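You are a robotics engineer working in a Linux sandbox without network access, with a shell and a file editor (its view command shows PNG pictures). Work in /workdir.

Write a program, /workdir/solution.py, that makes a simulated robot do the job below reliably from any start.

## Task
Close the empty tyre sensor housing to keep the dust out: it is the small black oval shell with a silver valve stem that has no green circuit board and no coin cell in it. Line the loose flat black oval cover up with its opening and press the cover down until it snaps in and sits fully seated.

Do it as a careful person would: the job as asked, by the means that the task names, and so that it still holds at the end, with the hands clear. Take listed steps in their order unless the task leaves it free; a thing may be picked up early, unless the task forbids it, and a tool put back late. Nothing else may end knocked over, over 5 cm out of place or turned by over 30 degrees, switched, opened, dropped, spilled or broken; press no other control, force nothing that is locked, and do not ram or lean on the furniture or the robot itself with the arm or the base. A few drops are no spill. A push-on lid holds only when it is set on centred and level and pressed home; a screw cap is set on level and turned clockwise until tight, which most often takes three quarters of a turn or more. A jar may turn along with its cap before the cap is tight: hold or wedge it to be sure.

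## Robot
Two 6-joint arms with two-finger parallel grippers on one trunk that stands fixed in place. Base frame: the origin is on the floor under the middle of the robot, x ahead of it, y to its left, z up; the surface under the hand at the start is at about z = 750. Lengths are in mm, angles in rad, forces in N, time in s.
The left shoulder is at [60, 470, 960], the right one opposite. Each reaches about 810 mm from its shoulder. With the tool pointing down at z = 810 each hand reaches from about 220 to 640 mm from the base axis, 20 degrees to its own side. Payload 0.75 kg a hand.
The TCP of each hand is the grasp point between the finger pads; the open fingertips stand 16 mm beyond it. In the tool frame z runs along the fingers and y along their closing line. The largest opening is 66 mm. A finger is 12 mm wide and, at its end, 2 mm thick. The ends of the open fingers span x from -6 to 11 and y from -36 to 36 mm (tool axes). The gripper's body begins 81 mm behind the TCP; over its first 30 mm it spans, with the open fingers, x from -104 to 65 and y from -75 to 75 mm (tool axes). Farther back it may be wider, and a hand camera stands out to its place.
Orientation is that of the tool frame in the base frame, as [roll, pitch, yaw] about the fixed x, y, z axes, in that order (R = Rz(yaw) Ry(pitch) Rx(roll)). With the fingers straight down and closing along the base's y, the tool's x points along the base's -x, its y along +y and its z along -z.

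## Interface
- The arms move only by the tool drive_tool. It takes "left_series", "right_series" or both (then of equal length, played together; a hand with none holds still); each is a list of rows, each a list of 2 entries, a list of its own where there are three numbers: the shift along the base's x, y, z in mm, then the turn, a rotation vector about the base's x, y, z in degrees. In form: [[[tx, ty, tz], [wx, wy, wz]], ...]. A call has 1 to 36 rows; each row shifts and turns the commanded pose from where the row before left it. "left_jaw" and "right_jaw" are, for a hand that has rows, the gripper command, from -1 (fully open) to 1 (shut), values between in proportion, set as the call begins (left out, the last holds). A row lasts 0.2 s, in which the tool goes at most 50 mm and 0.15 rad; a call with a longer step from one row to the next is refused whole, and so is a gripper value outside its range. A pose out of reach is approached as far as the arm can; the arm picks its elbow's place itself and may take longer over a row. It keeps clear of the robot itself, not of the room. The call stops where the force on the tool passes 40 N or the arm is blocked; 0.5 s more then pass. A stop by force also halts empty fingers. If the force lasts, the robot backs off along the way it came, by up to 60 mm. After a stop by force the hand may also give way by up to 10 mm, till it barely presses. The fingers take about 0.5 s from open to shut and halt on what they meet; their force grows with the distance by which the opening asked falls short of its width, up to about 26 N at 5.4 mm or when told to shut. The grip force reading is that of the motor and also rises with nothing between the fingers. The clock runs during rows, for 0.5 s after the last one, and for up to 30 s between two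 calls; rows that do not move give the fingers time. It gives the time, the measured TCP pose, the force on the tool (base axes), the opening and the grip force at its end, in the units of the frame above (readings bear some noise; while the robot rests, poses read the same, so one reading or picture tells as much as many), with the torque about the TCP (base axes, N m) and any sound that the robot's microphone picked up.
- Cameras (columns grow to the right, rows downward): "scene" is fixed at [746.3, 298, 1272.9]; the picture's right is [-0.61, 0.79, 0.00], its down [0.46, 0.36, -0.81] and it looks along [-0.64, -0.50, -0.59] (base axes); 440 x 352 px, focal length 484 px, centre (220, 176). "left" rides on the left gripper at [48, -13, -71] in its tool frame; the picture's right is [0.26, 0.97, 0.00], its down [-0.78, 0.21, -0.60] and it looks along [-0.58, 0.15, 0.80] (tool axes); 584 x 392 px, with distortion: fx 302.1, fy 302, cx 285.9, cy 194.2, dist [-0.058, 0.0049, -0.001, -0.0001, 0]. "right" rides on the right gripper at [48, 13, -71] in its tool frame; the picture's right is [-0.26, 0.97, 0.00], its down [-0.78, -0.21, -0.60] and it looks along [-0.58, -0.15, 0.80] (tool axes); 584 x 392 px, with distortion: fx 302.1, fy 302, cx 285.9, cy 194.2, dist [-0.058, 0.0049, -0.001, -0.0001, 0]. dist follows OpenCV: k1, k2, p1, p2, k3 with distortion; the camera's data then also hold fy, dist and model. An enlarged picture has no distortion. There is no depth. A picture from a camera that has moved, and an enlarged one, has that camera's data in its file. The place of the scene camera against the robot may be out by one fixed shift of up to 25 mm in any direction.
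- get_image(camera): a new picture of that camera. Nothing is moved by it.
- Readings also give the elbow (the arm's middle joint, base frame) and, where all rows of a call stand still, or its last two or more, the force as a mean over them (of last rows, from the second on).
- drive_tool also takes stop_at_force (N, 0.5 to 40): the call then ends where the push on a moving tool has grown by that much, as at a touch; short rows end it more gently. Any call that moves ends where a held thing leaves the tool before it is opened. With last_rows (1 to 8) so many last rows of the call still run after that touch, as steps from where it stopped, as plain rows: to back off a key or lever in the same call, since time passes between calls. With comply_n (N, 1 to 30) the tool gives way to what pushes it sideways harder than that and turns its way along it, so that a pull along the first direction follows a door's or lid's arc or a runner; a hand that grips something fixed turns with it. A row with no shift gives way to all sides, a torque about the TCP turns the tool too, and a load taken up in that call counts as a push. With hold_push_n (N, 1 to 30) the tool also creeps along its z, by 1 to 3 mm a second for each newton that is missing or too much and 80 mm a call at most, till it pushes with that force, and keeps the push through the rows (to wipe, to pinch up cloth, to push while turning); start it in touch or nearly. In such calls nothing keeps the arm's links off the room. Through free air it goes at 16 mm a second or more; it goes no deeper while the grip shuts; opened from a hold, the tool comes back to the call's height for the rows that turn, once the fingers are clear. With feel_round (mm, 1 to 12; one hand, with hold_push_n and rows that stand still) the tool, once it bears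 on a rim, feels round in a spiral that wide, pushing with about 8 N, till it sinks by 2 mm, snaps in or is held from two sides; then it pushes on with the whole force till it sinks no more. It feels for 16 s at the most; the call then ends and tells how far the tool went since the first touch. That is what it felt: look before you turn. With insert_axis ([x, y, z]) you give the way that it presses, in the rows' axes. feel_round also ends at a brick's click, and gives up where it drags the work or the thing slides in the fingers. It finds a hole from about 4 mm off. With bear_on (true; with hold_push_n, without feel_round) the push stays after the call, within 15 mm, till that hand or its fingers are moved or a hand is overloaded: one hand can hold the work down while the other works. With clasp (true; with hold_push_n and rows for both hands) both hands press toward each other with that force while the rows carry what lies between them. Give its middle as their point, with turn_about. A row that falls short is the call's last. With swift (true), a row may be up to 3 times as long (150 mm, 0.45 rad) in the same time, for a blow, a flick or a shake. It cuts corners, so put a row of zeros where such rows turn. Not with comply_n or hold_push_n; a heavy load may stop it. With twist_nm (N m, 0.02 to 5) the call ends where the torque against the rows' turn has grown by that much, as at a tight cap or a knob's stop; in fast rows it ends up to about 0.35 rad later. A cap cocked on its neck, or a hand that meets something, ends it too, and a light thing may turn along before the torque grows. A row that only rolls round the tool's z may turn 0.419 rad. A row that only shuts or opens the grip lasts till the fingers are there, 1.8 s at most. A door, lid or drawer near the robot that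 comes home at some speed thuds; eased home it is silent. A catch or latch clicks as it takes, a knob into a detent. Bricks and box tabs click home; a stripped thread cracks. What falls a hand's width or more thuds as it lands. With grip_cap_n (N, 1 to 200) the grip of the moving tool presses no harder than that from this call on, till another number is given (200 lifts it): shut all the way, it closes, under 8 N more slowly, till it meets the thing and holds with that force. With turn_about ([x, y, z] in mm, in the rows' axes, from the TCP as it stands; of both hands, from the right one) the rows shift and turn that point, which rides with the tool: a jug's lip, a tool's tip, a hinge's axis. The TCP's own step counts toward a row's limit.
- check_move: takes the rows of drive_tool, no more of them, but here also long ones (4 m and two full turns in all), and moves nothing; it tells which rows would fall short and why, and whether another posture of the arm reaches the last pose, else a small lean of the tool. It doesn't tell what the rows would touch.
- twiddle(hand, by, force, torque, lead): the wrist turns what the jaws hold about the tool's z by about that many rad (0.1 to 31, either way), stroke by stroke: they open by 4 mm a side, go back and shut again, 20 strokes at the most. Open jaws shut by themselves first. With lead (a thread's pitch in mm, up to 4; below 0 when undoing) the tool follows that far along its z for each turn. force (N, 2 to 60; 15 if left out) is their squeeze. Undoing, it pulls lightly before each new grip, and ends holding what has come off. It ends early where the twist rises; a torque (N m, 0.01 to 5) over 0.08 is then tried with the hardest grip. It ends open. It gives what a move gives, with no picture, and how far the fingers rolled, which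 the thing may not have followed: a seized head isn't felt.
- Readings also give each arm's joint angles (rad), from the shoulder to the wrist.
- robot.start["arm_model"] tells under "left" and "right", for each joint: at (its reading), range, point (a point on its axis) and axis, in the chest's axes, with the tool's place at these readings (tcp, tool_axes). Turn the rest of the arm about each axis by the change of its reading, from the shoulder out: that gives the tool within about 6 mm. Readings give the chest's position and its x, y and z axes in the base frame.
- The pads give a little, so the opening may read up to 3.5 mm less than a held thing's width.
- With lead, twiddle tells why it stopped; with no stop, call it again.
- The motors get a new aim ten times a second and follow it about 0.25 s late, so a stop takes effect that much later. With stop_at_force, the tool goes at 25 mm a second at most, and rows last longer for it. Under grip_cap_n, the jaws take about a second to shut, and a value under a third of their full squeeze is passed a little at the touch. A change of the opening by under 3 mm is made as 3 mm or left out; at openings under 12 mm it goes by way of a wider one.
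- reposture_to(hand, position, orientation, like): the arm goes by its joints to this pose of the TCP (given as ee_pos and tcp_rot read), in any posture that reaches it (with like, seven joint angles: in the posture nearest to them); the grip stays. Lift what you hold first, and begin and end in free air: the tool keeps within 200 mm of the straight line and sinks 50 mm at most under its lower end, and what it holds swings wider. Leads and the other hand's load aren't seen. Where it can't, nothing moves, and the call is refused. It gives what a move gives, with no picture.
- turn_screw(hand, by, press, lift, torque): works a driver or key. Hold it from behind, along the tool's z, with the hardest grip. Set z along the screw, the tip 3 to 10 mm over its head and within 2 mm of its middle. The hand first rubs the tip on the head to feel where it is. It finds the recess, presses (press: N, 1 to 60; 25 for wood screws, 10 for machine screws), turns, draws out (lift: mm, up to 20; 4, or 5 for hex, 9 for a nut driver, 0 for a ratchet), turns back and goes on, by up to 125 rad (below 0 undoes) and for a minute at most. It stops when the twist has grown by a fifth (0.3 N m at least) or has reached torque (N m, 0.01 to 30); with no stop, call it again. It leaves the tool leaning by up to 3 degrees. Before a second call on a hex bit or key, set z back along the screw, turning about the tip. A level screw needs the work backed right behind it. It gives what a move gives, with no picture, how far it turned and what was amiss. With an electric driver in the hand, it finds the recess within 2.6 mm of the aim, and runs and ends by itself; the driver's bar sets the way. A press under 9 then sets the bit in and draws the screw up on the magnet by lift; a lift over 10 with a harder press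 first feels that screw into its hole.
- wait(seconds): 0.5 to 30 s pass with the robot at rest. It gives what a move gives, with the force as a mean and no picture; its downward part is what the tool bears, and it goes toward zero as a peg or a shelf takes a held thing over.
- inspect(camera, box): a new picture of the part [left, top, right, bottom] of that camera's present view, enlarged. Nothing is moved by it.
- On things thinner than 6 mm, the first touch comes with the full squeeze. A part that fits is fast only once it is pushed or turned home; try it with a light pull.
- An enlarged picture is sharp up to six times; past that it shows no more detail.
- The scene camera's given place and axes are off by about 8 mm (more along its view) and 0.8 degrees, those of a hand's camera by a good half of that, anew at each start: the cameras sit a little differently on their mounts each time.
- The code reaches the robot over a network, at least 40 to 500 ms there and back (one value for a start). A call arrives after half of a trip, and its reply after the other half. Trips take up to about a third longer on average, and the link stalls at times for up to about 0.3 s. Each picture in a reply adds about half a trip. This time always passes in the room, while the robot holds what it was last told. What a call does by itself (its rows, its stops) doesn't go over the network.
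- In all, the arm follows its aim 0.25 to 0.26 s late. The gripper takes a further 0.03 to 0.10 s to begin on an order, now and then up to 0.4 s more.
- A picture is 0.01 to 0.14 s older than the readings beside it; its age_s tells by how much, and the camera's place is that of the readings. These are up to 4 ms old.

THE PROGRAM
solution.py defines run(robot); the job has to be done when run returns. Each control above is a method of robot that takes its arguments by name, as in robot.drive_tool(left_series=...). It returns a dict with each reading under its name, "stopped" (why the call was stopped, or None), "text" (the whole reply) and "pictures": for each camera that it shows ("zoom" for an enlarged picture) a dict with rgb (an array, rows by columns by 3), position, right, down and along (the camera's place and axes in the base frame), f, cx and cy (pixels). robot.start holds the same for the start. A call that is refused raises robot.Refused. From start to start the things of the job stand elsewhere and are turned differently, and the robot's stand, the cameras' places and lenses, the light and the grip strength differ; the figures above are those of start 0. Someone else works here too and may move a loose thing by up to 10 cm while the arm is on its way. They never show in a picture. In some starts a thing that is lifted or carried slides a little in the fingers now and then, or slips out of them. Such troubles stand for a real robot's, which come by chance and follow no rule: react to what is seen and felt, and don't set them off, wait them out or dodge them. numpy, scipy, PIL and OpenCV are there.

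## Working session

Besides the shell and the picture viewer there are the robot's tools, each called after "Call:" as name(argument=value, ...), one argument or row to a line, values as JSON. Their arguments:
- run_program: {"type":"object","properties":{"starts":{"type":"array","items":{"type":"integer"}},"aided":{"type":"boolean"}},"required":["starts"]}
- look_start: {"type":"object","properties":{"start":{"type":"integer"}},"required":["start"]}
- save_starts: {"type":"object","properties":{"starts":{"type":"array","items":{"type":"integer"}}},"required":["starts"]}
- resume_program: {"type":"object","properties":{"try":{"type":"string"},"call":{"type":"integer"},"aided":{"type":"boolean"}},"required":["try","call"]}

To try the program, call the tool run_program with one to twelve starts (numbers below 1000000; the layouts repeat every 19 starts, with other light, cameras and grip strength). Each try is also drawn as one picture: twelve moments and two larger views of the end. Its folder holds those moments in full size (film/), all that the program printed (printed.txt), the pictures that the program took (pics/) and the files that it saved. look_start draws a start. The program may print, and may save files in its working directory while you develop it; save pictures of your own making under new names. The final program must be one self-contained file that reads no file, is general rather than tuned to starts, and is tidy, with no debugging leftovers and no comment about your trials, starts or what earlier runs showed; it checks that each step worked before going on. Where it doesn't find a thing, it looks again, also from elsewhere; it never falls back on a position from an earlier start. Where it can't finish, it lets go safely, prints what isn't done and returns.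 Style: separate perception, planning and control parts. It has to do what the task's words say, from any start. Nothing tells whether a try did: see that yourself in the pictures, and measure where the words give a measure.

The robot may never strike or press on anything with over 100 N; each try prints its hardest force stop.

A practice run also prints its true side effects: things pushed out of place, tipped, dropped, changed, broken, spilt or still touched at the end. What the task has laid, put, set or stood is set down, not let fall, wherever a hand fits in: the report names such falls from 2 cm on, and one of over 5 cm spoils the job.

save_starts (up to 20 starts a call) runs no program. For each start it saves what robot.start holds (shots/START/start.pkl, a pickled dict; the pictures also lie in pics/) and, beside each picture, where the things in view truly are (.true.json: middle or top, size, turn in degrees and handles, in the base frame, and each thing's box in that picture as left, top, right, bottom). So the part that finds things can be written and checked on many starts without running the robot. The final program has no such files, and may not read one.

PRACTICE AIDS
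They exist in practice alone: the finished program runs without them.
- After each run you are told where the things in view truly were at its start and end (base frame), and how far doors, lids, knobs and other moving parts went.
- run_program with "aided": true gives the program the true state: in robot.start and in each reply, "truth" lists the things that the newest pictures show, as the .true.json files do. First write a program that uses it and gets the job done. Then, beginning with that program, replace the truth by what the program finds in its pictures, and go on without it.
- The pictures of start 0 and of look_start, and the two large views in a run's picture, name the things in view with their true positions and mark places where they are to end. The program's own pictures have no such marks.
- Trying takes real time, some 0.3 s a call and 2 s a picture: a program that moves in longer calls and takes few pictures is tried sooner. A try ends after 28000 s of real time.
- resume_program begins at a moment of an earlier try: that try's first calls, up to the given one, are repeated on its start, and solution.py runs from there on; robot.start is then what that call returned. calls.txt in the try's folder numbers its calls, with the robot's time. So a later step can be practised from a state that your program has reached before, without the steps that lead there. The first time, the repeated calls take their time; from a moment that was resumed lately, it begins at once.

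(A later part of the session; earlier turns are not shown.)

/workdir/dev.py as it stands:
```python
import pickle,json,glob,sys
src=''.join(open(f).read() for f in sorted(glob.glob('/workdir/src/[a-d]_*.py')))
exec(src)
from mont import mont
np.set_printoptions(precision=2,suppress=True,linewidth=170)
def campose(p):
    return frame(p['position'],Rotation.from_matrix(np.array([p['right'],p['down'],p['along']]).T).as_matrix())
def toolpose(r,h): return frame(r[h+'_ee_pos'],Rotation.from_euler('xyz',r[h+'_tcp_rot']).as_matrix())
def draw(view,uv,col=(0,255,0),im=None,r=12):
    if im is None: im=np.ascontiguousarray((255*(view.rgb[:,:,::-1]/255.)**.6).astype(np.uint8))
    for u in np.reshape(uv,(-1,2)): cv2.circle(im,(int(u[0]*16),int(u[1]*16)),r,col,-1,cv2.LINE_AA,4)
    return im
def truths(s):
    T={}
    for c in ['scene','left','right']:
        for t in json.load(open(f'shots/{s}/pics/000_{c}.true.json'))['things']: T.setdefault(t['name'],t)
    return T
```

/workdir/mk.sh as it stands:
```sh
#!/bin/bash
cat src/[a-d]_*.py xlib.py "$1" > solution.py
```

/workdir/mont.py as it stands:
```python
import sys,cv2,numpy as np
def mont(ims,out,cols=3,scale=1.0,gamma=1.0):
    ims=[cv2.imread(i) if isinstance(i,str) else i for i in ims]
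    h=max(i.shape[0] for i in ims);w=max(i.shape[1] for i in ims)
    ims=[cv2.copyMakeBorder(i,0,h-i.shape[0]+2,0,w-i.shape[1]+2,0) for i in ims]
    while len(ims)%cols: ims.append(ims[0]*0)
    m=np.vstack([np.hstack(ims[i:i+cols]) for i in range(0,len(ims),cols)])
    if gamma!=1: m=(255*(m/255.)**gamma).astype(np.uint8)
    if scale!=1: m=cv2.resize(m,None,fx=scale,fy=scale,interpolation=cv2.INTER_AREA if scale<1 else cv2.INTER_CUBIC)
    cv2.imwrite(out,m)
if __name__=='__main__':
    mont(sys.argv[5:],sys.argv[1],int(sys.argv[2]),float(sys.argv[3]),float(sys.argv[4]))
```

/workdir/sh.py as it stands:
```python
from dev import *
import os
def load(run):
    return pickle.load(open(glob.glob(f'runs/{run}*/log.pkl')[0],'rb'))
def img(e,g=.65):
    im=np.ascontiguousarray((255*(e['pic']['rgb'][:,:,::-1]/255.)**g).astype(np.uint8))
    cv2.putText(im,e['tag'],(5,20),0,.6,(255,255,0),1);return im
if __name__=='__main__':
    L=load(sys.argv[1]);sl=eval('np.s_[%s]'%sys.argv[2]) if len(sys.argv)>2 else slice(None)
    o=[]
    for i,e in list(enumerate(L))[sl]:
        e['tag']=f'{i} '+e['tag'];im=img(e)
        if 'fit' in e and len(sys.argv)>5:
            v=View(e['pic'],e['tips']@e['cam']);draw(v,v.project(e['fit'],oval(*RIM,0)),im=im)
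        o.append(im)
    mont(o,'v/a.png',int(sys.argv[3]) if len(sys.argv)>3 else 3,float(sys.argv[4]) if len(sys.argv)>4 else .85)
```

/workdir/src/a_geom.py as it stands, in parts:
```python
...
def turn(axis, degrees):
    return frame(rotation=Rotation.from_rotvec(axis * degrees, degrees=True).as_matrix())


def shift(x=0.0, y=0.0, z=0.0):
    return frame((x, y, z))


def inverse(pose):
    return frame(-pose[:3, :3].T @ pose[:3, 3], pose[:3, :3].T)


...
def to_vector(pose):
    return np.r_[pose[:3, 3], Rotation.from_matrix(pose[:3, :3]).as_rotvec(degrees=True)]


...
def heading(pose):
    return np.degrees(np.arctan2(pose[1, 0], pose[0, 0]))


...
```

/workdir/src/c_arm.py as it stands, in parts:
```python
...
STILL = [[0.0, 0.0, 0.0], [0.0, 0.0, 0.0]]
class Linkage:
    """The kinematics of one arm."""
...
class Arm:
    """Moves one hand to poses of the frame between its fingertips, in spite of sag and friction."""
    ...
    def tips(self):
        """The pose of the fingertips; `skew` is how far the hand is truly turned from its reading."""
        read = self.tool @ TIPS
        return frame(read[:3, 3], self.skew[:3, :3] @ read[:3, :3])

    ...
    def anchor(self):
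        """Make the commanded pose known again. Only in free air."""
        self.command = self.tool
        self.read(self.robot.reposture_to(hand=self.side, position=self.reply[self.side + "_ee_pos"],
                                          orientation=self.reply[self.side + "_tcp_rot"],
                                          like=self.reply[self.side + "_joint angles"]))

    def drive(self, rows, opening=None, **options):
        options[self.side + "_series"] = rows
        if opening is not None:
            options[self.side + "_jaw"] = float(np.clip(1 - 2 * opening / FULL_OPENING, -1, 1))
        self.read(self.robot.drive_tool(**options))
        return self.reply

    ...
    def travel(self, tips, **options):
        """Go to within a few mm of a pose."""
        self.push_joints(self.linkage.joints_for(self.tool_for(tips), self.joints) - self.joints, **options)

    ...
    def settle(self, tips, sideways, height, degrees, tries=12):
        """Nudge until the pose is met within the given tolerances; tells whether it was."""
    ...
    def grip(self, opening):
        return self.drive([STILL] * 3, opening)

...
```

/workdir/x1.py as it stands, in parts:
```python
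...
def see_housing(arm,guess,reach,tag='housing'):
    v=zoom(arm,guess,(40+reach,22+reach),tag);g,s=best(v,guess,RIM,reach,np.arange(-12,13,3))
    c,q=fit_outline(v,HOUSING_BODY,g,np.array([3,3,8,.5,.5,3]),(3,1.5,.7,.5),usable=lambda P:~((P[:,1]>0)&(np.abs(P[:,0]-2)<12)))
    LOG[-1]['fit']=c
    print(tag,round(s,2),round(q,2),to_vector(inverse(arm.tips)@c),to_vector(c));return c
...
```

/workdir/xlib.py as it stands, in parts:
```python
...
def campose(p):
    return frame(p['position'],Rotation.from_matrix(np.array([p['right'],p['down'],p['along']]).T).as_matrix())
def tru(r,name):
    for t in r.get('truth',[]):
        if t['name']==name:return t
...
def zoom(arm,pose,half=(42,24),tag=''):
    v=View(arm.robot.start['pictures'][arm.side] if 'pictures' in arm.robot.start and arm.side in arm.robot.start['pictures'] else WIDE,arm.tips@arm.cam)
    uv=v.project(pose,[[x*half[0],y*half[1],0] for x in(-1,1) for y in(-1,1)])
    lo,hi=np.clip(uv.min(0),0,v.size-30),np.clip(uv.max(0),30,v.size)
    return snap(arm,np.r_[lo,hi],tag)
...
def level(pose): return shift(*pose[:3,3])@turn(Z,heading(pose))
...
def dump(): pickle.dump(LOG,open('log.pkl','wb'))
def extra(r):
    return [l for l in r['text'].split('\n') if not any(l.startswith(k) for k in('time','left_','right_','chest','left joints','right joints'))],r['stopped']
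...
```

View /workdir/v/a.png

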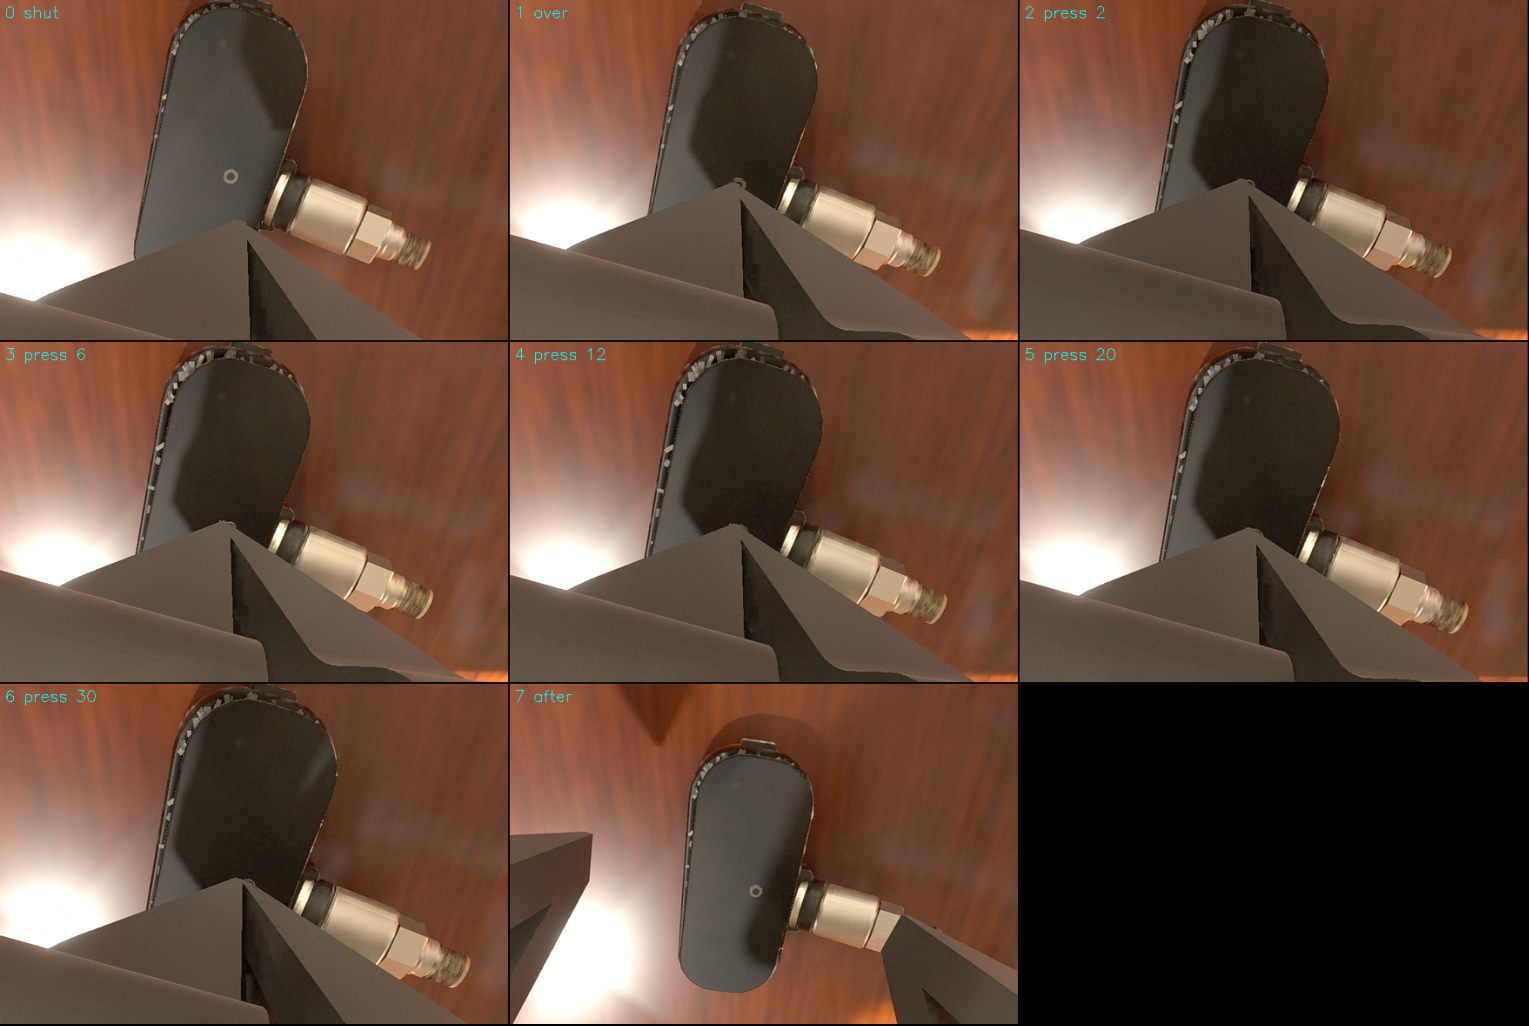

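```bash
cd /workdir; python3 - <<'E'
from sh import *
L=load('014');M=load('011')
mont([img(L[4],.55),img(L[5],.55),img(M[-1],.55),img(L[7],.55)],'v/a.png',2,1.3)
E
grep -n . runs/011_start10/calls.txt | sed -n 30,50p | tr '\n' ' '
```

```text
30:30 33.6 s inspect 31:31 34.8 s drive_tool 32:32 35.0 s inspect 33:33 36.3 s drive_tool 34:34 37.4 s drive_tool 35:35 38.5 s drive_tool 36:36 38.7 s inspect 37:37 39.9 s drive_tool 38:38 41.0 s drive_tool 39:39 42.1 s drive_tool 40:40 43.2 s drive_tool 41:41 44.5 s drive_tool 42:42 45.6 s drive_tool 43:43 46.7 s drive_tool 44:44 47.8 s drive_tool 45:45 48.9 s drive_tool 46:46 50.1 s drive_tool 47:47 51.2 s drive_tool 48:48 52.3 s drive_tool 49:49 52.5 s inspect 50:50 54.1 s drive_tool 
```

View /workdir/v/a.png

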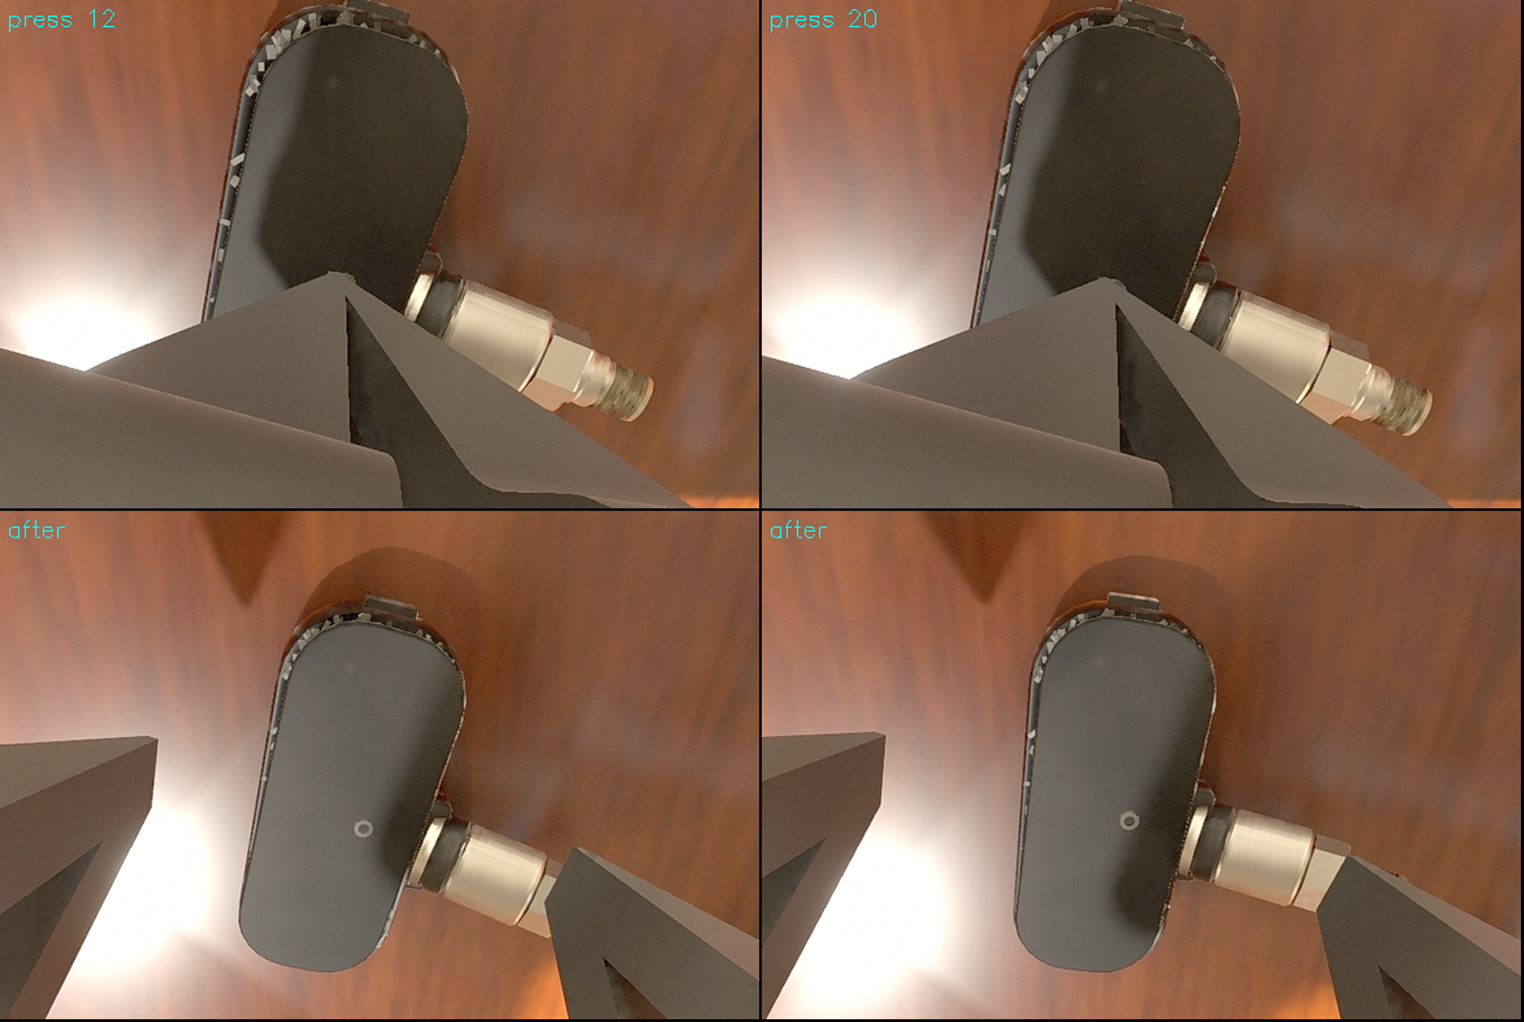

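```bash
cd /workdir; cat > x3.py <<'E'
OFF=(0,2.0,0)
def run(robot):
  try:
    a=Arm(robot,'left');a.cam=shift(-3.6,1.8,-3)@inverse(a.tips)@campose(robot.get_image(camera='left')['pictures']['left'])
    a.skew=turn(X,1.5)@turn(Y,-3)
    C=a.tips@shift(-18.62,-.19,1.92);G=inverse(a.tips)@C;C=C@shift(-.5,0,-.2)
    a.anchor();a.travel(C@shift(z=8)@inverse(G))
    C=C@shift(OFF[0],OFF[1])@turn(Z,OFF[2])
    a.settle(C@shift(z=2)@inverse(G),.4,.7,.3);print(a.settle(C@inverse(G),.3,.5,.3),to_vector(inverse(C)@a.tips@G))
    a.grip(34);zoom(a,C,tag='released');H=C@shift(z=-1.5)
    a.travel(shift(z=25)@a.tips);a.grip(60);zoom(a,H,tag='before')
    a.travel(H@shift(0,0,20),opening=0);a.grip(0)
    a.travel(H@shift(0,0,8));a.settle(H@shift(0,0,4),.8,1,1);zoom(a,H,tag='over')
    inward=np.r_[[60,470]-H[:2,3],0];inward/=np.linalg.norm(inward);last=4
    for f in (4,10,14,18,22,26):
        r=a.drive([[list(inward*.45*(f-last)/4),[0,0,0]]]*4+[STILL]*4,hold_push_n=f);last=f
        print(f,to_vector(inverse(H)@a.tips),r['left_mean force'],extra(r))
        if 'snap' in r['text'] or r['stopped']:break
    zoom(a,H,tag=f'press {f}')
    a.drive([[list(-inward*.45*f/3+[0,0,12]),[0,0,0]]]*3+[[[0,0,15],[0,0,0]]]*2);a.anchor()
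    a.grip(66);a.travel(H@shift(10,0,25));v=zoom(a,H,tag='after');print(tru(v.reply,'sensor cover'))
  finally: dump()
E
./mk.sh x3.py
```

```text
(no output)
```

Call:
resume_program(
  try="011_start10",
  call=48,
  aided=true,
)

```text
start 10: the program ran to its end; ended at 93 s after 36 calls; force stops 0; side effects: none; picture: runs/015_start10/film.png
truly, at the start (base frame, mm): empty sensor housing middle [334.0, 29.0, 763.0], turned -104.0 degrees; valve nut middle [345.0, 23.0, 764.0], turned to 0.0 degrees (shut 0.0, open 720.0); sensor cover middle [400.0, 100.0, 751.0], turned -90.0 degrees; spares box lid middle [620.0, 176.0, 898.0], turned to -0.0 degrees (shut 0.0, open 150.0); nail brush middle [490.0, 430.0, 767.0], turned -115.0 degrees; spares box middle [622.0, 184.0, 825.0], turned -21.0 degrees; thread spool middle [629.0, 203.0, 774.0], turned -90.0 degrees; old coin cell middle [600.0, -156.0, 753.0], turned -77.0 degrees; zip bag flap middle [626.0, -56.0, 752.0], turned to -0.0 degrees (shut 0.0, open 120.0); sensor board middle [606.0, -181.0, 753.0], turned -77.0 degrees; zip bag middle [637.0, -70.0, 753.0], turned -90.0 degrees; new coin cell middle [649.0, -85.0, 753.0], turned 28.0 degrees; sponge middle [565.0, 570.0, 766.0]; zip bag flap middle [666.0, -157.0, 752.0], turned to -0.0 degrees (shut 0.0, open 120.0); old coin cell middle [696.0, -13.0, 755.0], turned -83.0 degrees; new coin cell middle [684.0, -137.0, 755.0], turned -66.0 degrees
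truly, at the end (base frame, mm): empty sensor housing middle [332.0, 28.0, 763.0], turned -102.0 degrees; sensor cover middle [313.0, 32.0, 761.0], turned -103.0 degrees; valve nut middle [344.0, 22.0, 764.0], turned to 0.0 degrees (shut 0.0, open 720.0); old coin cell middle [600.0, -156.0, 753.0], turned -77.0 degrees; sensor board middle [606.0, -181.0, 753.0], turned -77.0 degrees; bare sensor board middle [522.0, -547.0, 753.0], turned -95.0 degrees; zip bag flap middle [666.0, -157.0, 752.0], turned to -0.0 degrees (shut 0.0, open 120.0); new coin cell middle [684.0, -137.0, 755.0], turned -66.0 degrees; zip bag middle [699.0, -123.0, 755.0], turned -90.0 degrees; zip bag middle [675.0, -171.0, 753.0], turned -90.0 degrees; zip bag flap middle [710.0, -111.0, 755.0], turned to -0.0 degrees (shut 0.0, open 120.0); new coin cell middle [688.0, -184.0, 753.0], turned -132.0 degrees; cell tester middle [600.0, -585.0, 764.0], turned -90.0 degrees; solder coil middle [738.0, -89.0, 753.0], turned -90.0 degrees
truly, parts that move: valve nut turns from 0 (shut) to 720 (open) degrees: 0 at the start, 0 to 0 on the way, 0 at the end; spares box lid turns from 0 (shut) to 150 (open) degrees: -0 at the start, -0 to -0 on the way, -0 at the end; zip bag flap turns from 0 (shut) to 120 (open) degrees: -0 at the start, -0 to -0 on the way, -0 at the end; zip bag flap turns from 0 (shut) to 120 (open) degrees: -0 at the start, -0 to -0 on the way, -0 at the end; valve nut turns from 0 (shut) to 720 (open) degrees: 0 at the start, 0 to 0 on the way, 0 at the end; zip bag flap turns from 0 (shut) to 120 (open) degrees: -0 at the start, -0 to -0 on the way, -0 at the end; valve nut turns from 0 (shut) to 720 (open) degrees: 0 at the start, 0 to 0 on the way, 0 at the end; zip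 bag flap turns from 0 (shut) to 120 (open) degrees: -0 at the start, -0 to -0 on the way, -0 at the end
True [-0.04  0.11  0.18 -0.12  0.    0.06]
4 [-0.69 -0.24  0.32 -0.    0.    0.06] [-8.97, 15.62, 7.99] ([], None)
10 [-4.14 -3.29 -0.3  -0.7   0.92  0.05] [2.07, -3.68, 15.13] ([], None)
14 [-4.28 -3.32 -1.41 -0.93  1.09  0.05] [5.77, -10.14, 18.53] (['heard: snap'], None)
{'name': 'sensor cover', 'centre': [313.0, 32.0, 761.0], 'size': [65.0, 28.0, 3.0], 'yaw': -103.0, 'tilt': 0, 'foot_top_z': [759.0, 762.0]}
```

```bash
cd /workdir; python3 sh.py 015 : 3 .87
```

```text
(no output)
```

View /workdir/v/a.png

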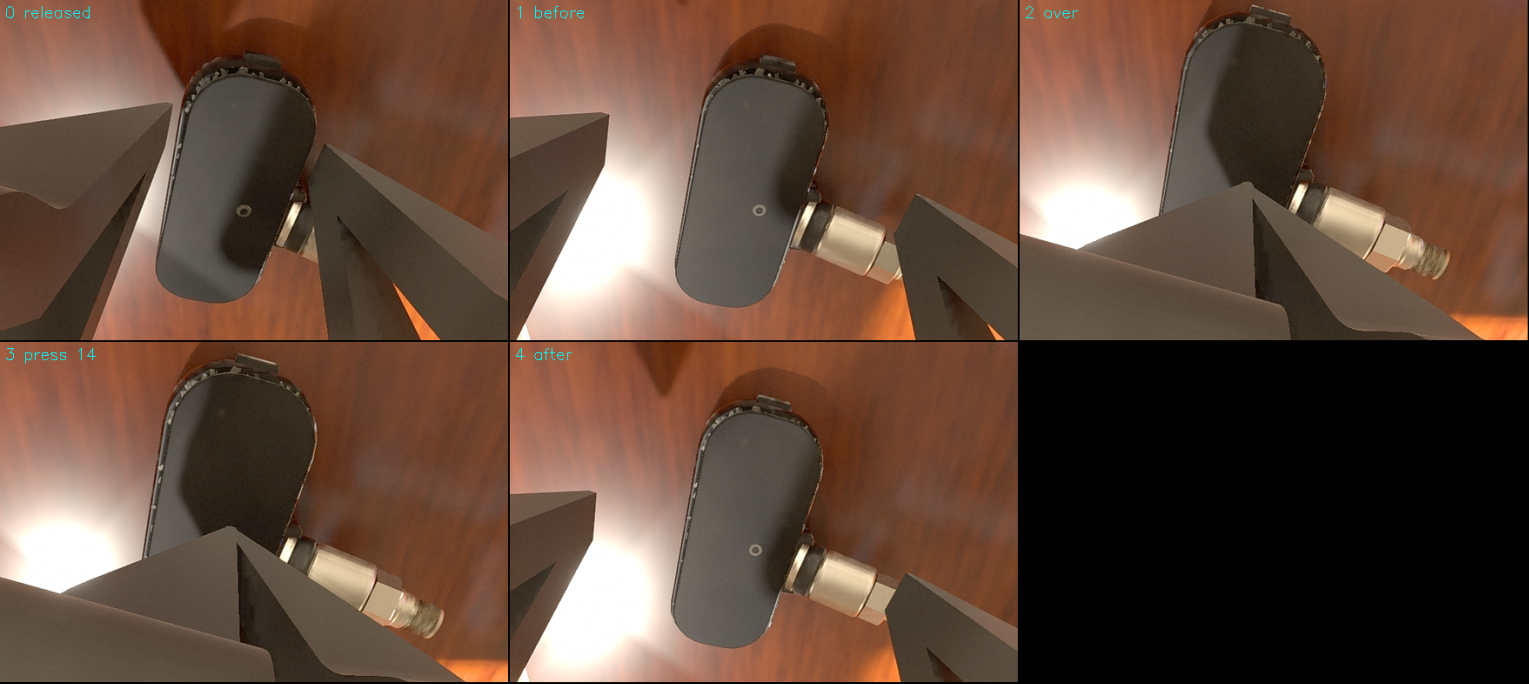

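```bash
cd /workdir; sed -i 's/^OFF=.*/OFF=(0.5,3.5,0)/' x3.py; ./mk.sh x3.py
```

```text
(no output)
```

Call:
resume_program(
  try="011_start10",
  call=48,
)

```text
start 10: the program ran to its end; ended at 107 s after 45 calls; force stops 0; side effects: none; picture: runs/016_start10/film.png
truly, at the start (base frame, mm): empty sensor housing middle [334.0, 29.0, 763.0], turned -104.0 degrees; valve nut middle [345.0, 23.0, 764.0], turned to 0.0 degrees (shut 0.0, open 720.0); sensor cover middle [400.0, 100.0, 751.0], turned -90.0 degrees; spares box lid middle [620.0, 176.0, 898.0], turned to -0.0 degrees (shut 0.0, open 150.0); nail brush middle [490.0, 430.0, 767.0], turned -115.0 degrees; spares box middle [622.0, 184.0, 825.0], turned -21.0 degrees; thread spool middle [629.0, 203.0, 774.0], turned -90.0 degrees; old coin cell middle [600.0, -156.0, 753.0], turned -77.0 degrees; zip bag flap middle [626.0, -56.0, 752.0], turned to -0.0 degrees (shut 0.0, open 120.0); sensor board middle [606.0, -181.0, 753.0], turned -77.0 degrees; zip bag middle [637.0, -70.0, 753.0], turned -90.0 degrees; new coin cell middle [649.0, -85.0, 753.0], turned 28.0 degrees; sponge middle [565.0, 570.0, 766.0]; zip bag flap middle [666.0, -157.0, 752.0], turned to -0.0 degrees (shut 0.0, open 120.0); old coin cell middle [696.0, -13.0, 755.0], turned -83.0 degrees; new coin cell middle [684.0, -137.0, 755.0], turned -66.0 degrees
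truly, at the end (base frame, mm): empty sensor housing middle [326.0, 35.0, 763.0], turned -98.0 degrees; sensor cover middle [307.0, 37.0, 762.0], turned -102.0 degrees; valve nut middle [338.0, 30.0, 764.0], turned to 0.0 degrees (shut 0.0, open 720.0); old coin cell middle [600.0, -156.0, 753.0], turned -77.0 degrees; bare sensor board middle [522.0, -547.0, 753.0], turned -95.0 degrees; sensor board middle [606.0, -181.0, 753.0], turned -77.0 degrees; zip bag flap middle [666.0, -157.0, 752.0], turned to -0.0 degrees (shut 0.0, open 120.0); new coin cell middle [684.0, -137.0, 755.0], turned -66.0 degrees; zip bag middle [699.0, -123.0, 755.0], turned -90.0 degrees; zip bag middle [675.0, -171.0, 753.0], turned -90.0 degrees; zip bag flap middle [710.0, -111.0, 755.0], turned to -0.0 degrees (shut 0.0, open 120.0); new coin cell middle [688.0, -184.0, 753.0], turned -132.0 degrees; cell tester middle [600.0, -585.0, 764.0], turned -90.0 degrees
truly, parts that move: valve nut turns from 0 (shut) to 720 (open) degrees: 0 at the start, 0 to 0 on the way, 0 at the end; spares box lid turns from 0 (shut) to 150 (open) degrees: -0 at the start, -0 to -0 on the way, -0 at the end; zip bag flap turns from 0 (shut) to 120 (open) degrees: -0 at the start, -0 to -0 on the way, -0 at the end; zip bag flap turns from 0 (shut) to 120 (open) degrees: -0 at the start, -0 to -0 on the way, -0 at the end; zip bag flap turns from 0 (shut) to 120 (open) degrees: -0 at the start, -0 to -0 on the way, -0 at the end
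True [ 0.19 -0.    0.45 -0.01  0.06  0.17]
4 [-0.95 -0.44 -0.16 -0.3   0.4   0.23] [-1.37, 2.98, 8.64] ([], None)
10 [-1.97 -1.34 -0.24 -0.64  0.8   0.22] [6.67, -11.24, 16.05] ([], None)
14 [-2.25 -1.61 -0.28 -0.82  1.15  0.22] [6.5, -10.18, 18.6] ([], None)
18 [-2.55 -1.94 -0.43 -1.23  1.6   0.23] [6.83, -10.45, 21.34] ([], None)
22 [-3.02 -2.45 -0.68 -1.51  2.    0.23] [6.73, -10.51, 25.99] ([], None)
26 [-3.48 -2.86 -1.02 -1.8   2.35  0.24] [6.08, -10.01, 31.32] (['heard: snap'], None)
None
```

```bash
cd /workdir; python3 sh.py 016 : 3 .87
```

```text
(no output)
```

View /workdir/v/a.png

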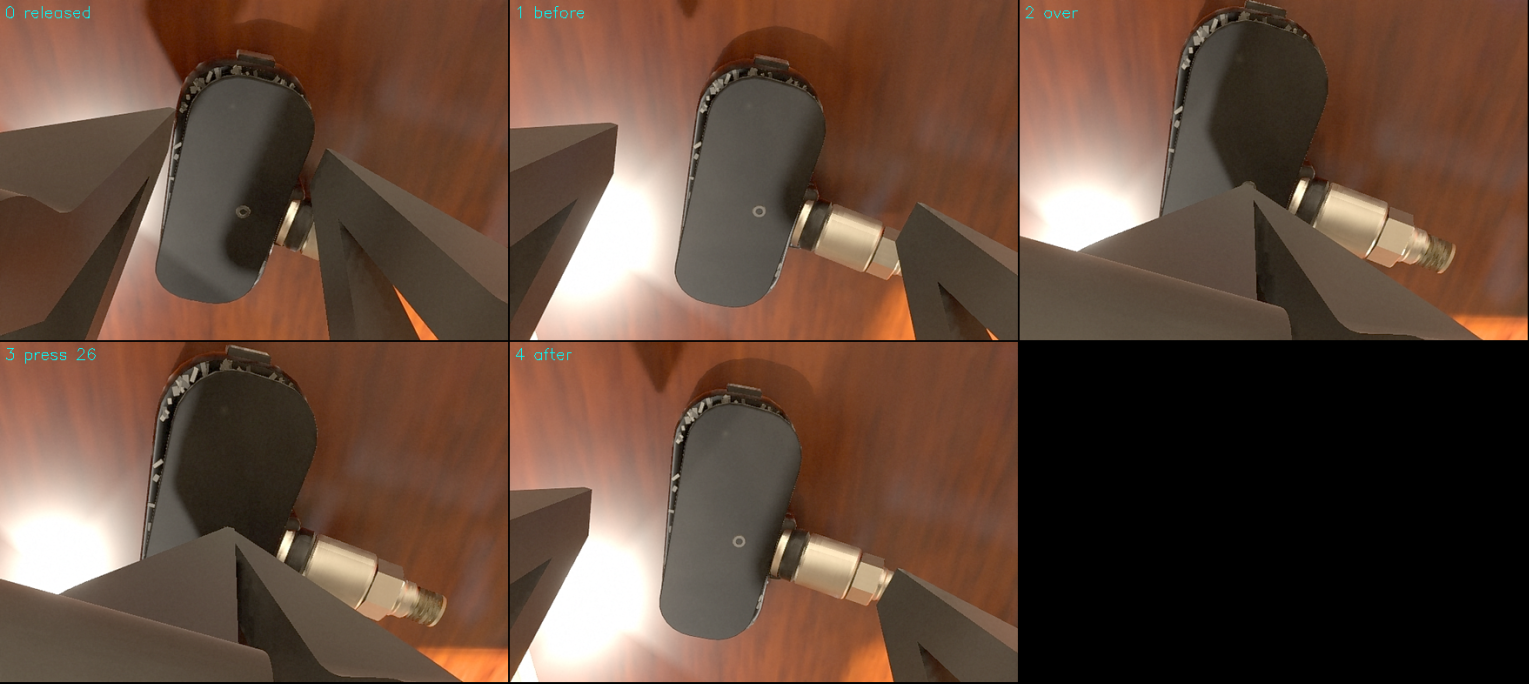

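```bash
cd /workdir; python3 - <<'E'
from sh import *
L=load('015');M=load('016')
mont([img(e,.55)[20:380,130:430] for e in (L[1],L[4],M[1],M[4])],'v/a.png',4,1.3)
mont([cv2.resize(img(e,.5)[30:380,150:400],None,fx=1.55,fy=1.55,interpolation=cv2.INTER_CUBIC) for e in (L[1],L[4],M[1],M[4])],'v/a.png',4)
E
tail -12 runs/016_start10/calls.txt | tr '\n' ' '; ls runs/016_start10 runs/016_start10/film
```

```text
82 88.7 s drive_tool 83 91.0 s drive_tool 84 93.3 s drive_tool 85 95.7 s drive_tool 86 98.0 s drive_tool 87 100.3 s drive_tool 88 100.5 s inspect 89 102.3 s drive_tool 90 103.3 s reposture_to 91 105.0 s drive_tool 92 106.1 s drive_tool 93 106.3 s inspect runs/016_start10:
calls.txt
film
film.png
log.pkl
pics
printed.txt
solution.py

runs/016_start10/film:
00_51s.png
01_57s.png
02_62s.png
03_68s.png
04_74s.png
05_80s.png
06_80s.png
07_86s.png
08_93s.png
09_100s.png
10_106s.png
11_107s.png
```

View /workdir/v/a.png

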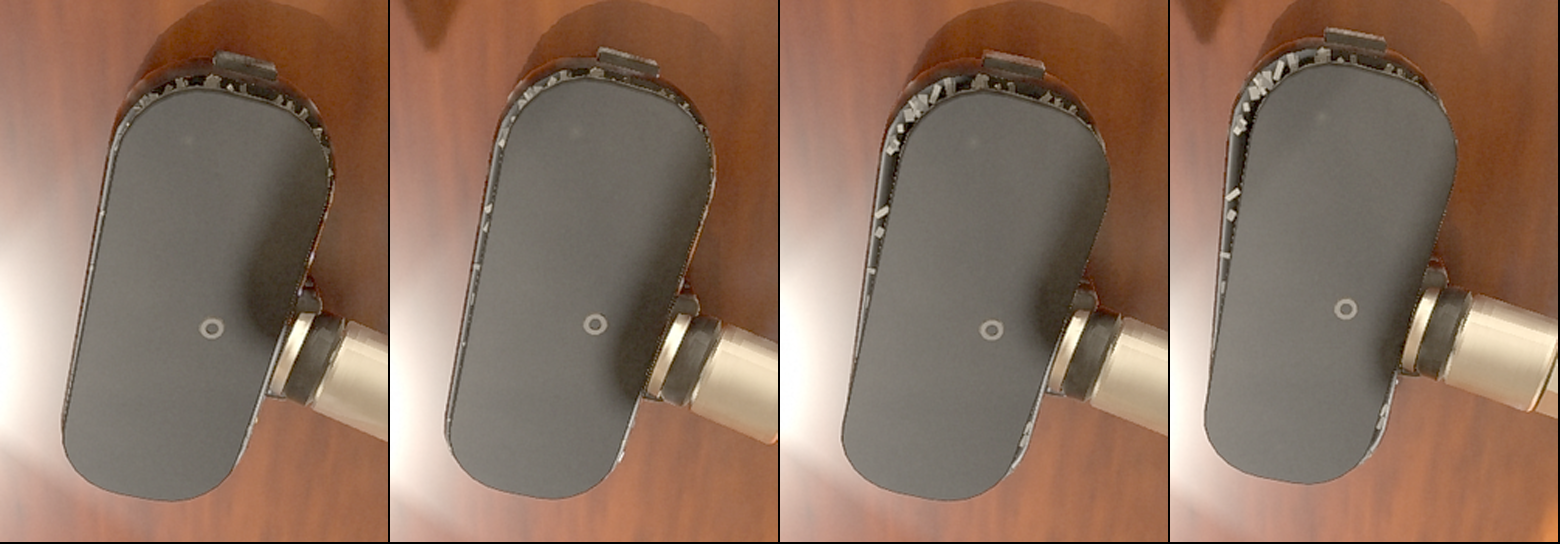

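```bash
cd /workdir; sed -n '/^def see_cover/,/^def run/p' x1.py | head -n -1 >> xlib.py; cat > x4.py <<'E'
def run(robot):
  try:
    a=Arm(robot,'left');a.cam=shift(-3.6,1.8,-3)@inverse(a.tips)@campose(robot.get_image(camera='left')['pictures']['left'])
    a.skew=turn(X,1.5)@turn(Y,-3);a.anchor()
    H=level(a.tips@shift(-10,0,-25));H=see_housing(a,H,10);H=level(H);H[2,3]=765.5
    a.travel(H@shift(20,0,10),opening=38);H=level(see_housing(a,H,5));H[2,3]=765.5
    a.settle(H@shift(20,0,2),.8,.7,1);print(a.settle(H@shift(20,0,-1.7),.8,.3,1),to_vector(inverse(H)@a.tips));zoom(a,H,tag='low')
    r=a.grip(0);print(a.opening,extra(r),to_vector(inverse(H)@a.tips));zoom(a,H,tag='shut')
    a.travel(shift(z=15)@a.tips,pace=5);print(a.opening,extra(a.reply));v=zoom(a,H@shift(z=10),tag='lifted')
    print(tru(v.reply,'sensor cover'),tru(v.reply,'empty sensor housing'))
  finally: dump()
E
./mk.sh x4.py
```

```text
(no output)
```

Call:
resume_program(
  try="016_start10",
  call=92,
  aided=true,
)

```text
start 10: the program ran to its end; ended at 130 s after 25 calls; force stops 0; side effects: cover is still touched; picture: runs/017_start10/film.png
truly, at the start (base frame, mm): empty sensor housing middle [334.0, 29.0, 763.0], turned -104.0 degrees; valve nut middle [345.0, 23.0, 764.0], turned to 0.0 degrees (shut 0.0, open 720.0); sensor cover middle [400.0, 100.0, 751.0], turned -90.0 degrees; spares box lid middle [620.0, 176.0, 898.0], turned to -0.0 degrees (shut 0.0, open 150.0); nail brush middle [490.0, 430.0, 767.0], turned -115.0 degrees; spares box middle [622.0, 184.0, 825.0], turned -21.0 degrees; thread spool middle [629.0, 203.0, 774.0], turned -90.0 degrees; old coin cell middle [600.0, -156.0, 753.0], turned -77.0 degrees; zip bag flap middle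 [626.0, -56.0, 752.0], turned to -0.0 degrees (shut 0.0, open 120.0); sensor board middle [606.0, -181.0, 753.0], turned -77.0 degrees; zip bag middle [637.0, -70.0, 753.0], turned -90.0 degrees; new coin cell middle [649.0, -85.0, 753.0], turned 28.0 degrees; sponge middle [565.0, 570.0, 766.0]; zip bag flap middle [666.0, -157.0, 752.0], turned to -0.0 degrees (shut 0.0, open 120.0); old coin cell middle [696.0, -13.0, 755.0], turned -83.0 degrees; new coin cell middle [684.0, -137.0, 755.0], turned -66.0 degrees
truly, at the end (base frame, mm): empty sensor housing middle [325.0, 37.0, 775.0], turned -95.0 degrees; sensor cover middle [306.0, 38.0, 774.0], turned -99.0 degrees; valve nut middle [337.0, 32.0, 776.0], turned to 0.0 degrees (shut 0.0, open 720.0); old coin cell middle [600.0, -156.0, 753.0], turned -77.0 degrees; bare sensor board middle [522.0, -547.0, 753.0], turned -95.0 degrees; sensor board middle [606.0, -181.0, 753.0], turned -77.0 degrees; zip bag flap middle [666.0, -157.0, 752.0], turned to -0.0 degrees (shut 0.0, open 120.0); new coin cell middle [684.0, -137.0, 755.0], turned -66.0 degrees; zip bag middle [699.0, -123.0, 755.0], turned -90.0 degrees; zip bag flap middle [710.0, -111.0, 755.0], turned to -0.0 degrees (shut 0.0, open 120.0); zip bag middle [675.0, -171.0, 753.0], turned -90.0 degrees; cell tester middle [600.0, -585.0, 764.0], turned -90.0 degrees; new coin cell middle [688.0, -184.0, 753.0], turned -132.0 degrees
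truly, parts that move: valve nut turns from 0 (shut) to 720 (open) degrees: 0 at the start, 0 to 0 on the way, 0 at the end; spares box lid turns from 0 (shut) to 150 (open) degrees: -0 at the start, -0 to -0 on the way, -0 at the end; zip bag flap turns from 0 (shut) to 120 (open) degrees: -0 at the start, -0 to -0 on the way, -0 at the end; zip bag flap turns from 0 (shut) to 120 (open) degrees: -0 at the start, -0 to -0 on the way, -0 at the end; zip bag flap turns from 0 (shut) to 120 (open) degrees: -0 at the start, -0 to -0 on the way, -0 at the end
housing 0.51 0.39 [ -9.39   2.98 -19.88   1.94   0.06   4.82] [303.51  33.85 765.45   0.16   0.03  88.46]
housing 0.54 0.29 [-19.05  -2.25  -8.7   -0.2    0.62   0.49] [304.72  34.59 765.51  -0.47   0.08  88.72]
True [20.11  0.13 -1.91  0.16 -0.07  0.02]
27.1 ([], None) [20.97 -0.34 -1.7  -0.18 -0.25  0.02]
27.1 ([], None)
{'name': 'sensor cover', 'centre': [306.0, 38.0, 773.0], 'size': [65.0, 28.0, 3.0], 'yaw': -99.0, 'tilt': 1, 'foot_top_z': [771.0, 775.0]} {'name': 'empty sensor housing', 'centre': [325.0, 37.0, 774.0], 'size': [68.0, 69.0, 26.0], 'yaw': -95.0, 'tilt': 1, 'foot_top_z': [761.0, 788.0]}
```

```bash
cd /workdir; python3 sh.py 017 : 3 .87 1
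```

```text
(no output)
```

View /workdir/v/a.png

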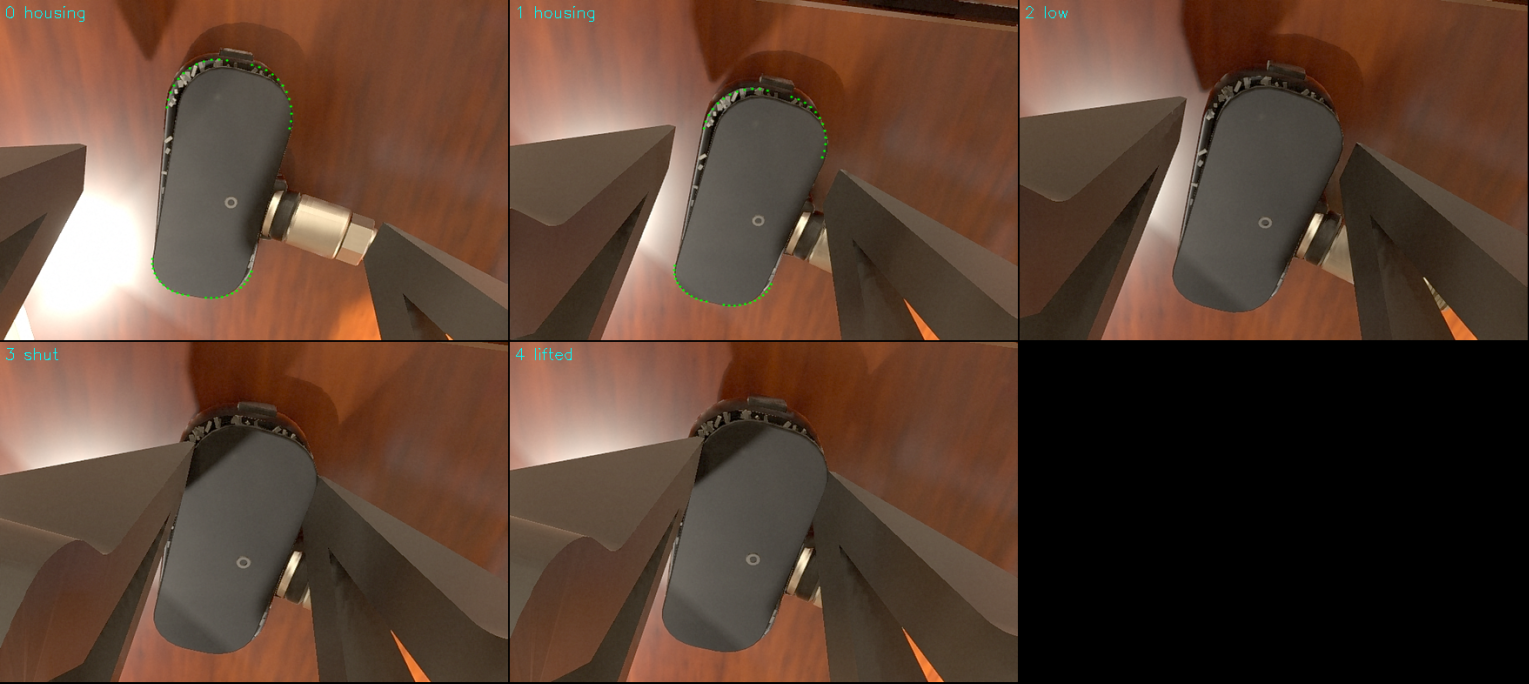

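```bash
cd /workdir; python3 - <<'E'
from dev import *
for s in range(19):
    T=truths(s);h=T['empty sensor housing'];c=T['sensor cover'];d=pickle.load(open(f'shots/{s}/start.pkl','rb'))
    H=shift(*h['centre'])@turn(Z,h['yaw']-2)@shift(0,-19)
    S={k:Linkage(d,k).points[1] for k in('left','right')}
    r=lambda P,k:[int(np.linalg.norm((P@shift(x))[:2,3]-S[k][:2])) for x in(-13.5,13.5)]
    C=shift(*c['centre'])@turn(Z,c['yaw'])
    print(s,'H',H[:2,3].round(),round(heading(H)),'L',r(H,'left'),'R',r(H,'right'),'| C',c['centre'][:2],'L',r(C,'left'),'R',r(C,'right'),'| hands',np.round(d['left_ee_pos']),np.round(d['right_ee_pos']))
K=Linkage(d,'left');print(K.points,np.linalg.norm(np.diff(K.points,axis=0),axis=1),K.tool[:3,3],K.limits)
E
```

```text
0 H [ 407. -143.] 65 L [712, 696] R [464, 489] | C [450.0, 100.0] L [528, 546] R [701, 679] | hands [ 326.  138. 1054.] [ 367. -200. 1034.]
1 H [ 298. -110.] 50 L [633, 620] R [417, 444] | C [400.0, 150.0] L [457, 476] R [718, 695] | hands [ 364.  207. 1041.] [ 336. -112.  980.]
2 H [399. -16.] -89 L [581, 604] R [577, 555] | C [400.0, 100.0] L [492, 512] R [675, 652] | hands [401. 262. 948.] [ 328. -133. 1008.]
3 H [ 386. -100.] 150 L [667, 644] R [495, 490] | C [400.0, 100.0] L [492, 512] R [675, 652] | hands [391. 148. 974.] [ 324. -140. 1023.]
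4 H [363. -90.] -104 L [626, 646] R [497, 473] | C [400.0, 100.0] L [492, 512] R [675, 652] | hands [371. 192. 947.] [ 318. -156. 1042.]
5 H [332.   3.] 20 L [538, 543] R [535, 556] | C [450.0, 100.0] L [528, 547] R [701, 679] | hands [372. 278. 966.] [ 343.  -88. 1010.]
6 H [383. -33.] 91 L [609, 586] R [533, 554] | C [400.0, 150.0] L [457, 476] R [718, 695] | hands [ 362.  209. 1019.] [347. -72. 981.]
7 H [491. -21.] 29 L [650, 656] R [609, 635] | C [450.0, 100.0] L [528, 546] R [701, 679] | hands [ 352.  226. 1000.] [ 395. -135.  969.]
8 H [ 358. -169.] 57 L [712, 698] R [410, 436] | C [400.0, 50.0] L [529, 550] R [632, 610] | hands [404. 102. 946.] [ 367. -202. 1015.]
9 H [ 374. -102.] -173 L [657, 647] R [493, 473] | C [400.0, 150.0] L [457, 476] R [719, 695] | hands [ 328.  134. 1032.] [ 379. -177.  991.]
10 H [316.  34.] -106 L [495, 514] R [578, 552] | C [400.0, 100.0] L [492, 512] R [675, 652] | hands [ 416.  305. 1055.] [286. -40. 925.]
11 H [539. -94.] 121 L [753, 726] R [607, 610] | C [400.0, 100.0] L [492, 512] R [675, 652] | hands [392. 143. 976.] [ 327. -134. 1034.]
12 H [455. -18.] -22 L [615, 639] R [596, 605] | C [450.0, 100.0] L [528, 546] R [702, 679] | hands [ 361.  210. 1017.] [342. -91. 996.]
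13 H [470.  19.] 40 L [608, 609] R [625, 651] | C [400.0, 150.0] L [457, 476] R [718, 695] | hands [380. 228. 957.] [345. -78. 987.]
14 H [ 419. -103.] -169 L [681, 672] R [524, 502] | C [400.0, 100.0] L [492, 512] R [675, 652] | hands [380. 174. 992.] [ 413. -197.  981.]
15 H [ 506. -111.] -17 L [721, 743] R [565, 580] | C [400.0, 100.0] L [492, 512] R [675, 652] | hands [ 330.  128. 1043.] [ 366. -203.  981.]
16 H [ 354. -142.] -123 L [671, 685] R [454, 427] | C [400.0, 50.0] L [530, 551] R [632, 610] | hands [ 334.  115. 1035.] [ 410. -260.  990.]
17 H [463. -88.] 146 L [700, 675] R [558, 552] | C [450.0, 100.0] L [528, 546] R [701, 679] | hands [ 330.  128. 1052.] [ 383. -168.  958.]
18 H [ 386. -145.] -143 L [693, 697] R [473, 446] | C [400.0, 100.0] L [492, 512] R [675, 652] | hands [ 278.   83. 1055.] [ 368. -200. 1032.]
[[  60.09  469.89  912.1 ]
 [  60.09  469.89  960.1 ]
 [ 132.57  341.27 1228.  ]
 [ 230.43  167.75 1245.6 ]
 [ 279.42   81.04 1254.5 ]
 [ 278.82   82.14 1149.7 ]] [ 48.   305.88 199.99  99.99 104.81] [ 278.32   83.24 1054.7 ] [[-3.05  3.05]
 [-1.82  1.22]
 [ 0.03  3.11]
 [-3.05  3.05]
 [-1.83  2.2 ]
 [-3.05  3.05]]
```

```bash
cd /workdir; python3 - <<'E'
from dev import *
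from collections import defaultdict
A=defaultdict(list)
for s in range(19):
    seen=set()
    for c in ['scene','left','right']:
        for t in json.load(open(f'shots/{s}/pics/000_{c}.true.json'))['things']:
            k=(t['name'],tuple(t['centre']))
            if k in seen or 'moves' in t:continue
            seen.add(k);A[t['name']].append(t['centre']+[t.get('foot_top_z',[0,t.get('top_z',0)])[1]])
for k,v in A.items():
    v=np.array(v);print(k,len(v),v.min(0)[[0,1]],v.max(0)[[0,1,3]])
E
python3 mont.py v/a.png 4 .88 .8 $(for s in 0 1 7 8 11 13 15 16; do echo shots/$s/pics/000_scene.png; done)
```

```text
empty sensor housing 19 [ 283. -160.] [523.  34. 776.]
sensor cover 19 [400.  50.] [450. 150. 753.]
old coin cell 25 [ 600. -206.] [696. -13. 757.]
sensor board 23 [ 606. -231.] [699. -38. 758.]
spares box 19 [622. 134.] [672. 234. 900.]
zip bag 38 [ 637. -233.] [749. -20. 762.]
new coin cell 39 [ 649. -234.] [738. -35. 759.]
nail brush 13 [490. 380.] [540. 480. 784.]
thread spool 8 [629. 168.] [664. 218. 796.]
sponge 3 [565. 570.] [615. 570. 782.]
open tyre sensor 4 [716. -74.] [716. -24. 777.]
bare sensor board 1 [ 522. -497.] [ 522. -497.  756.]
```

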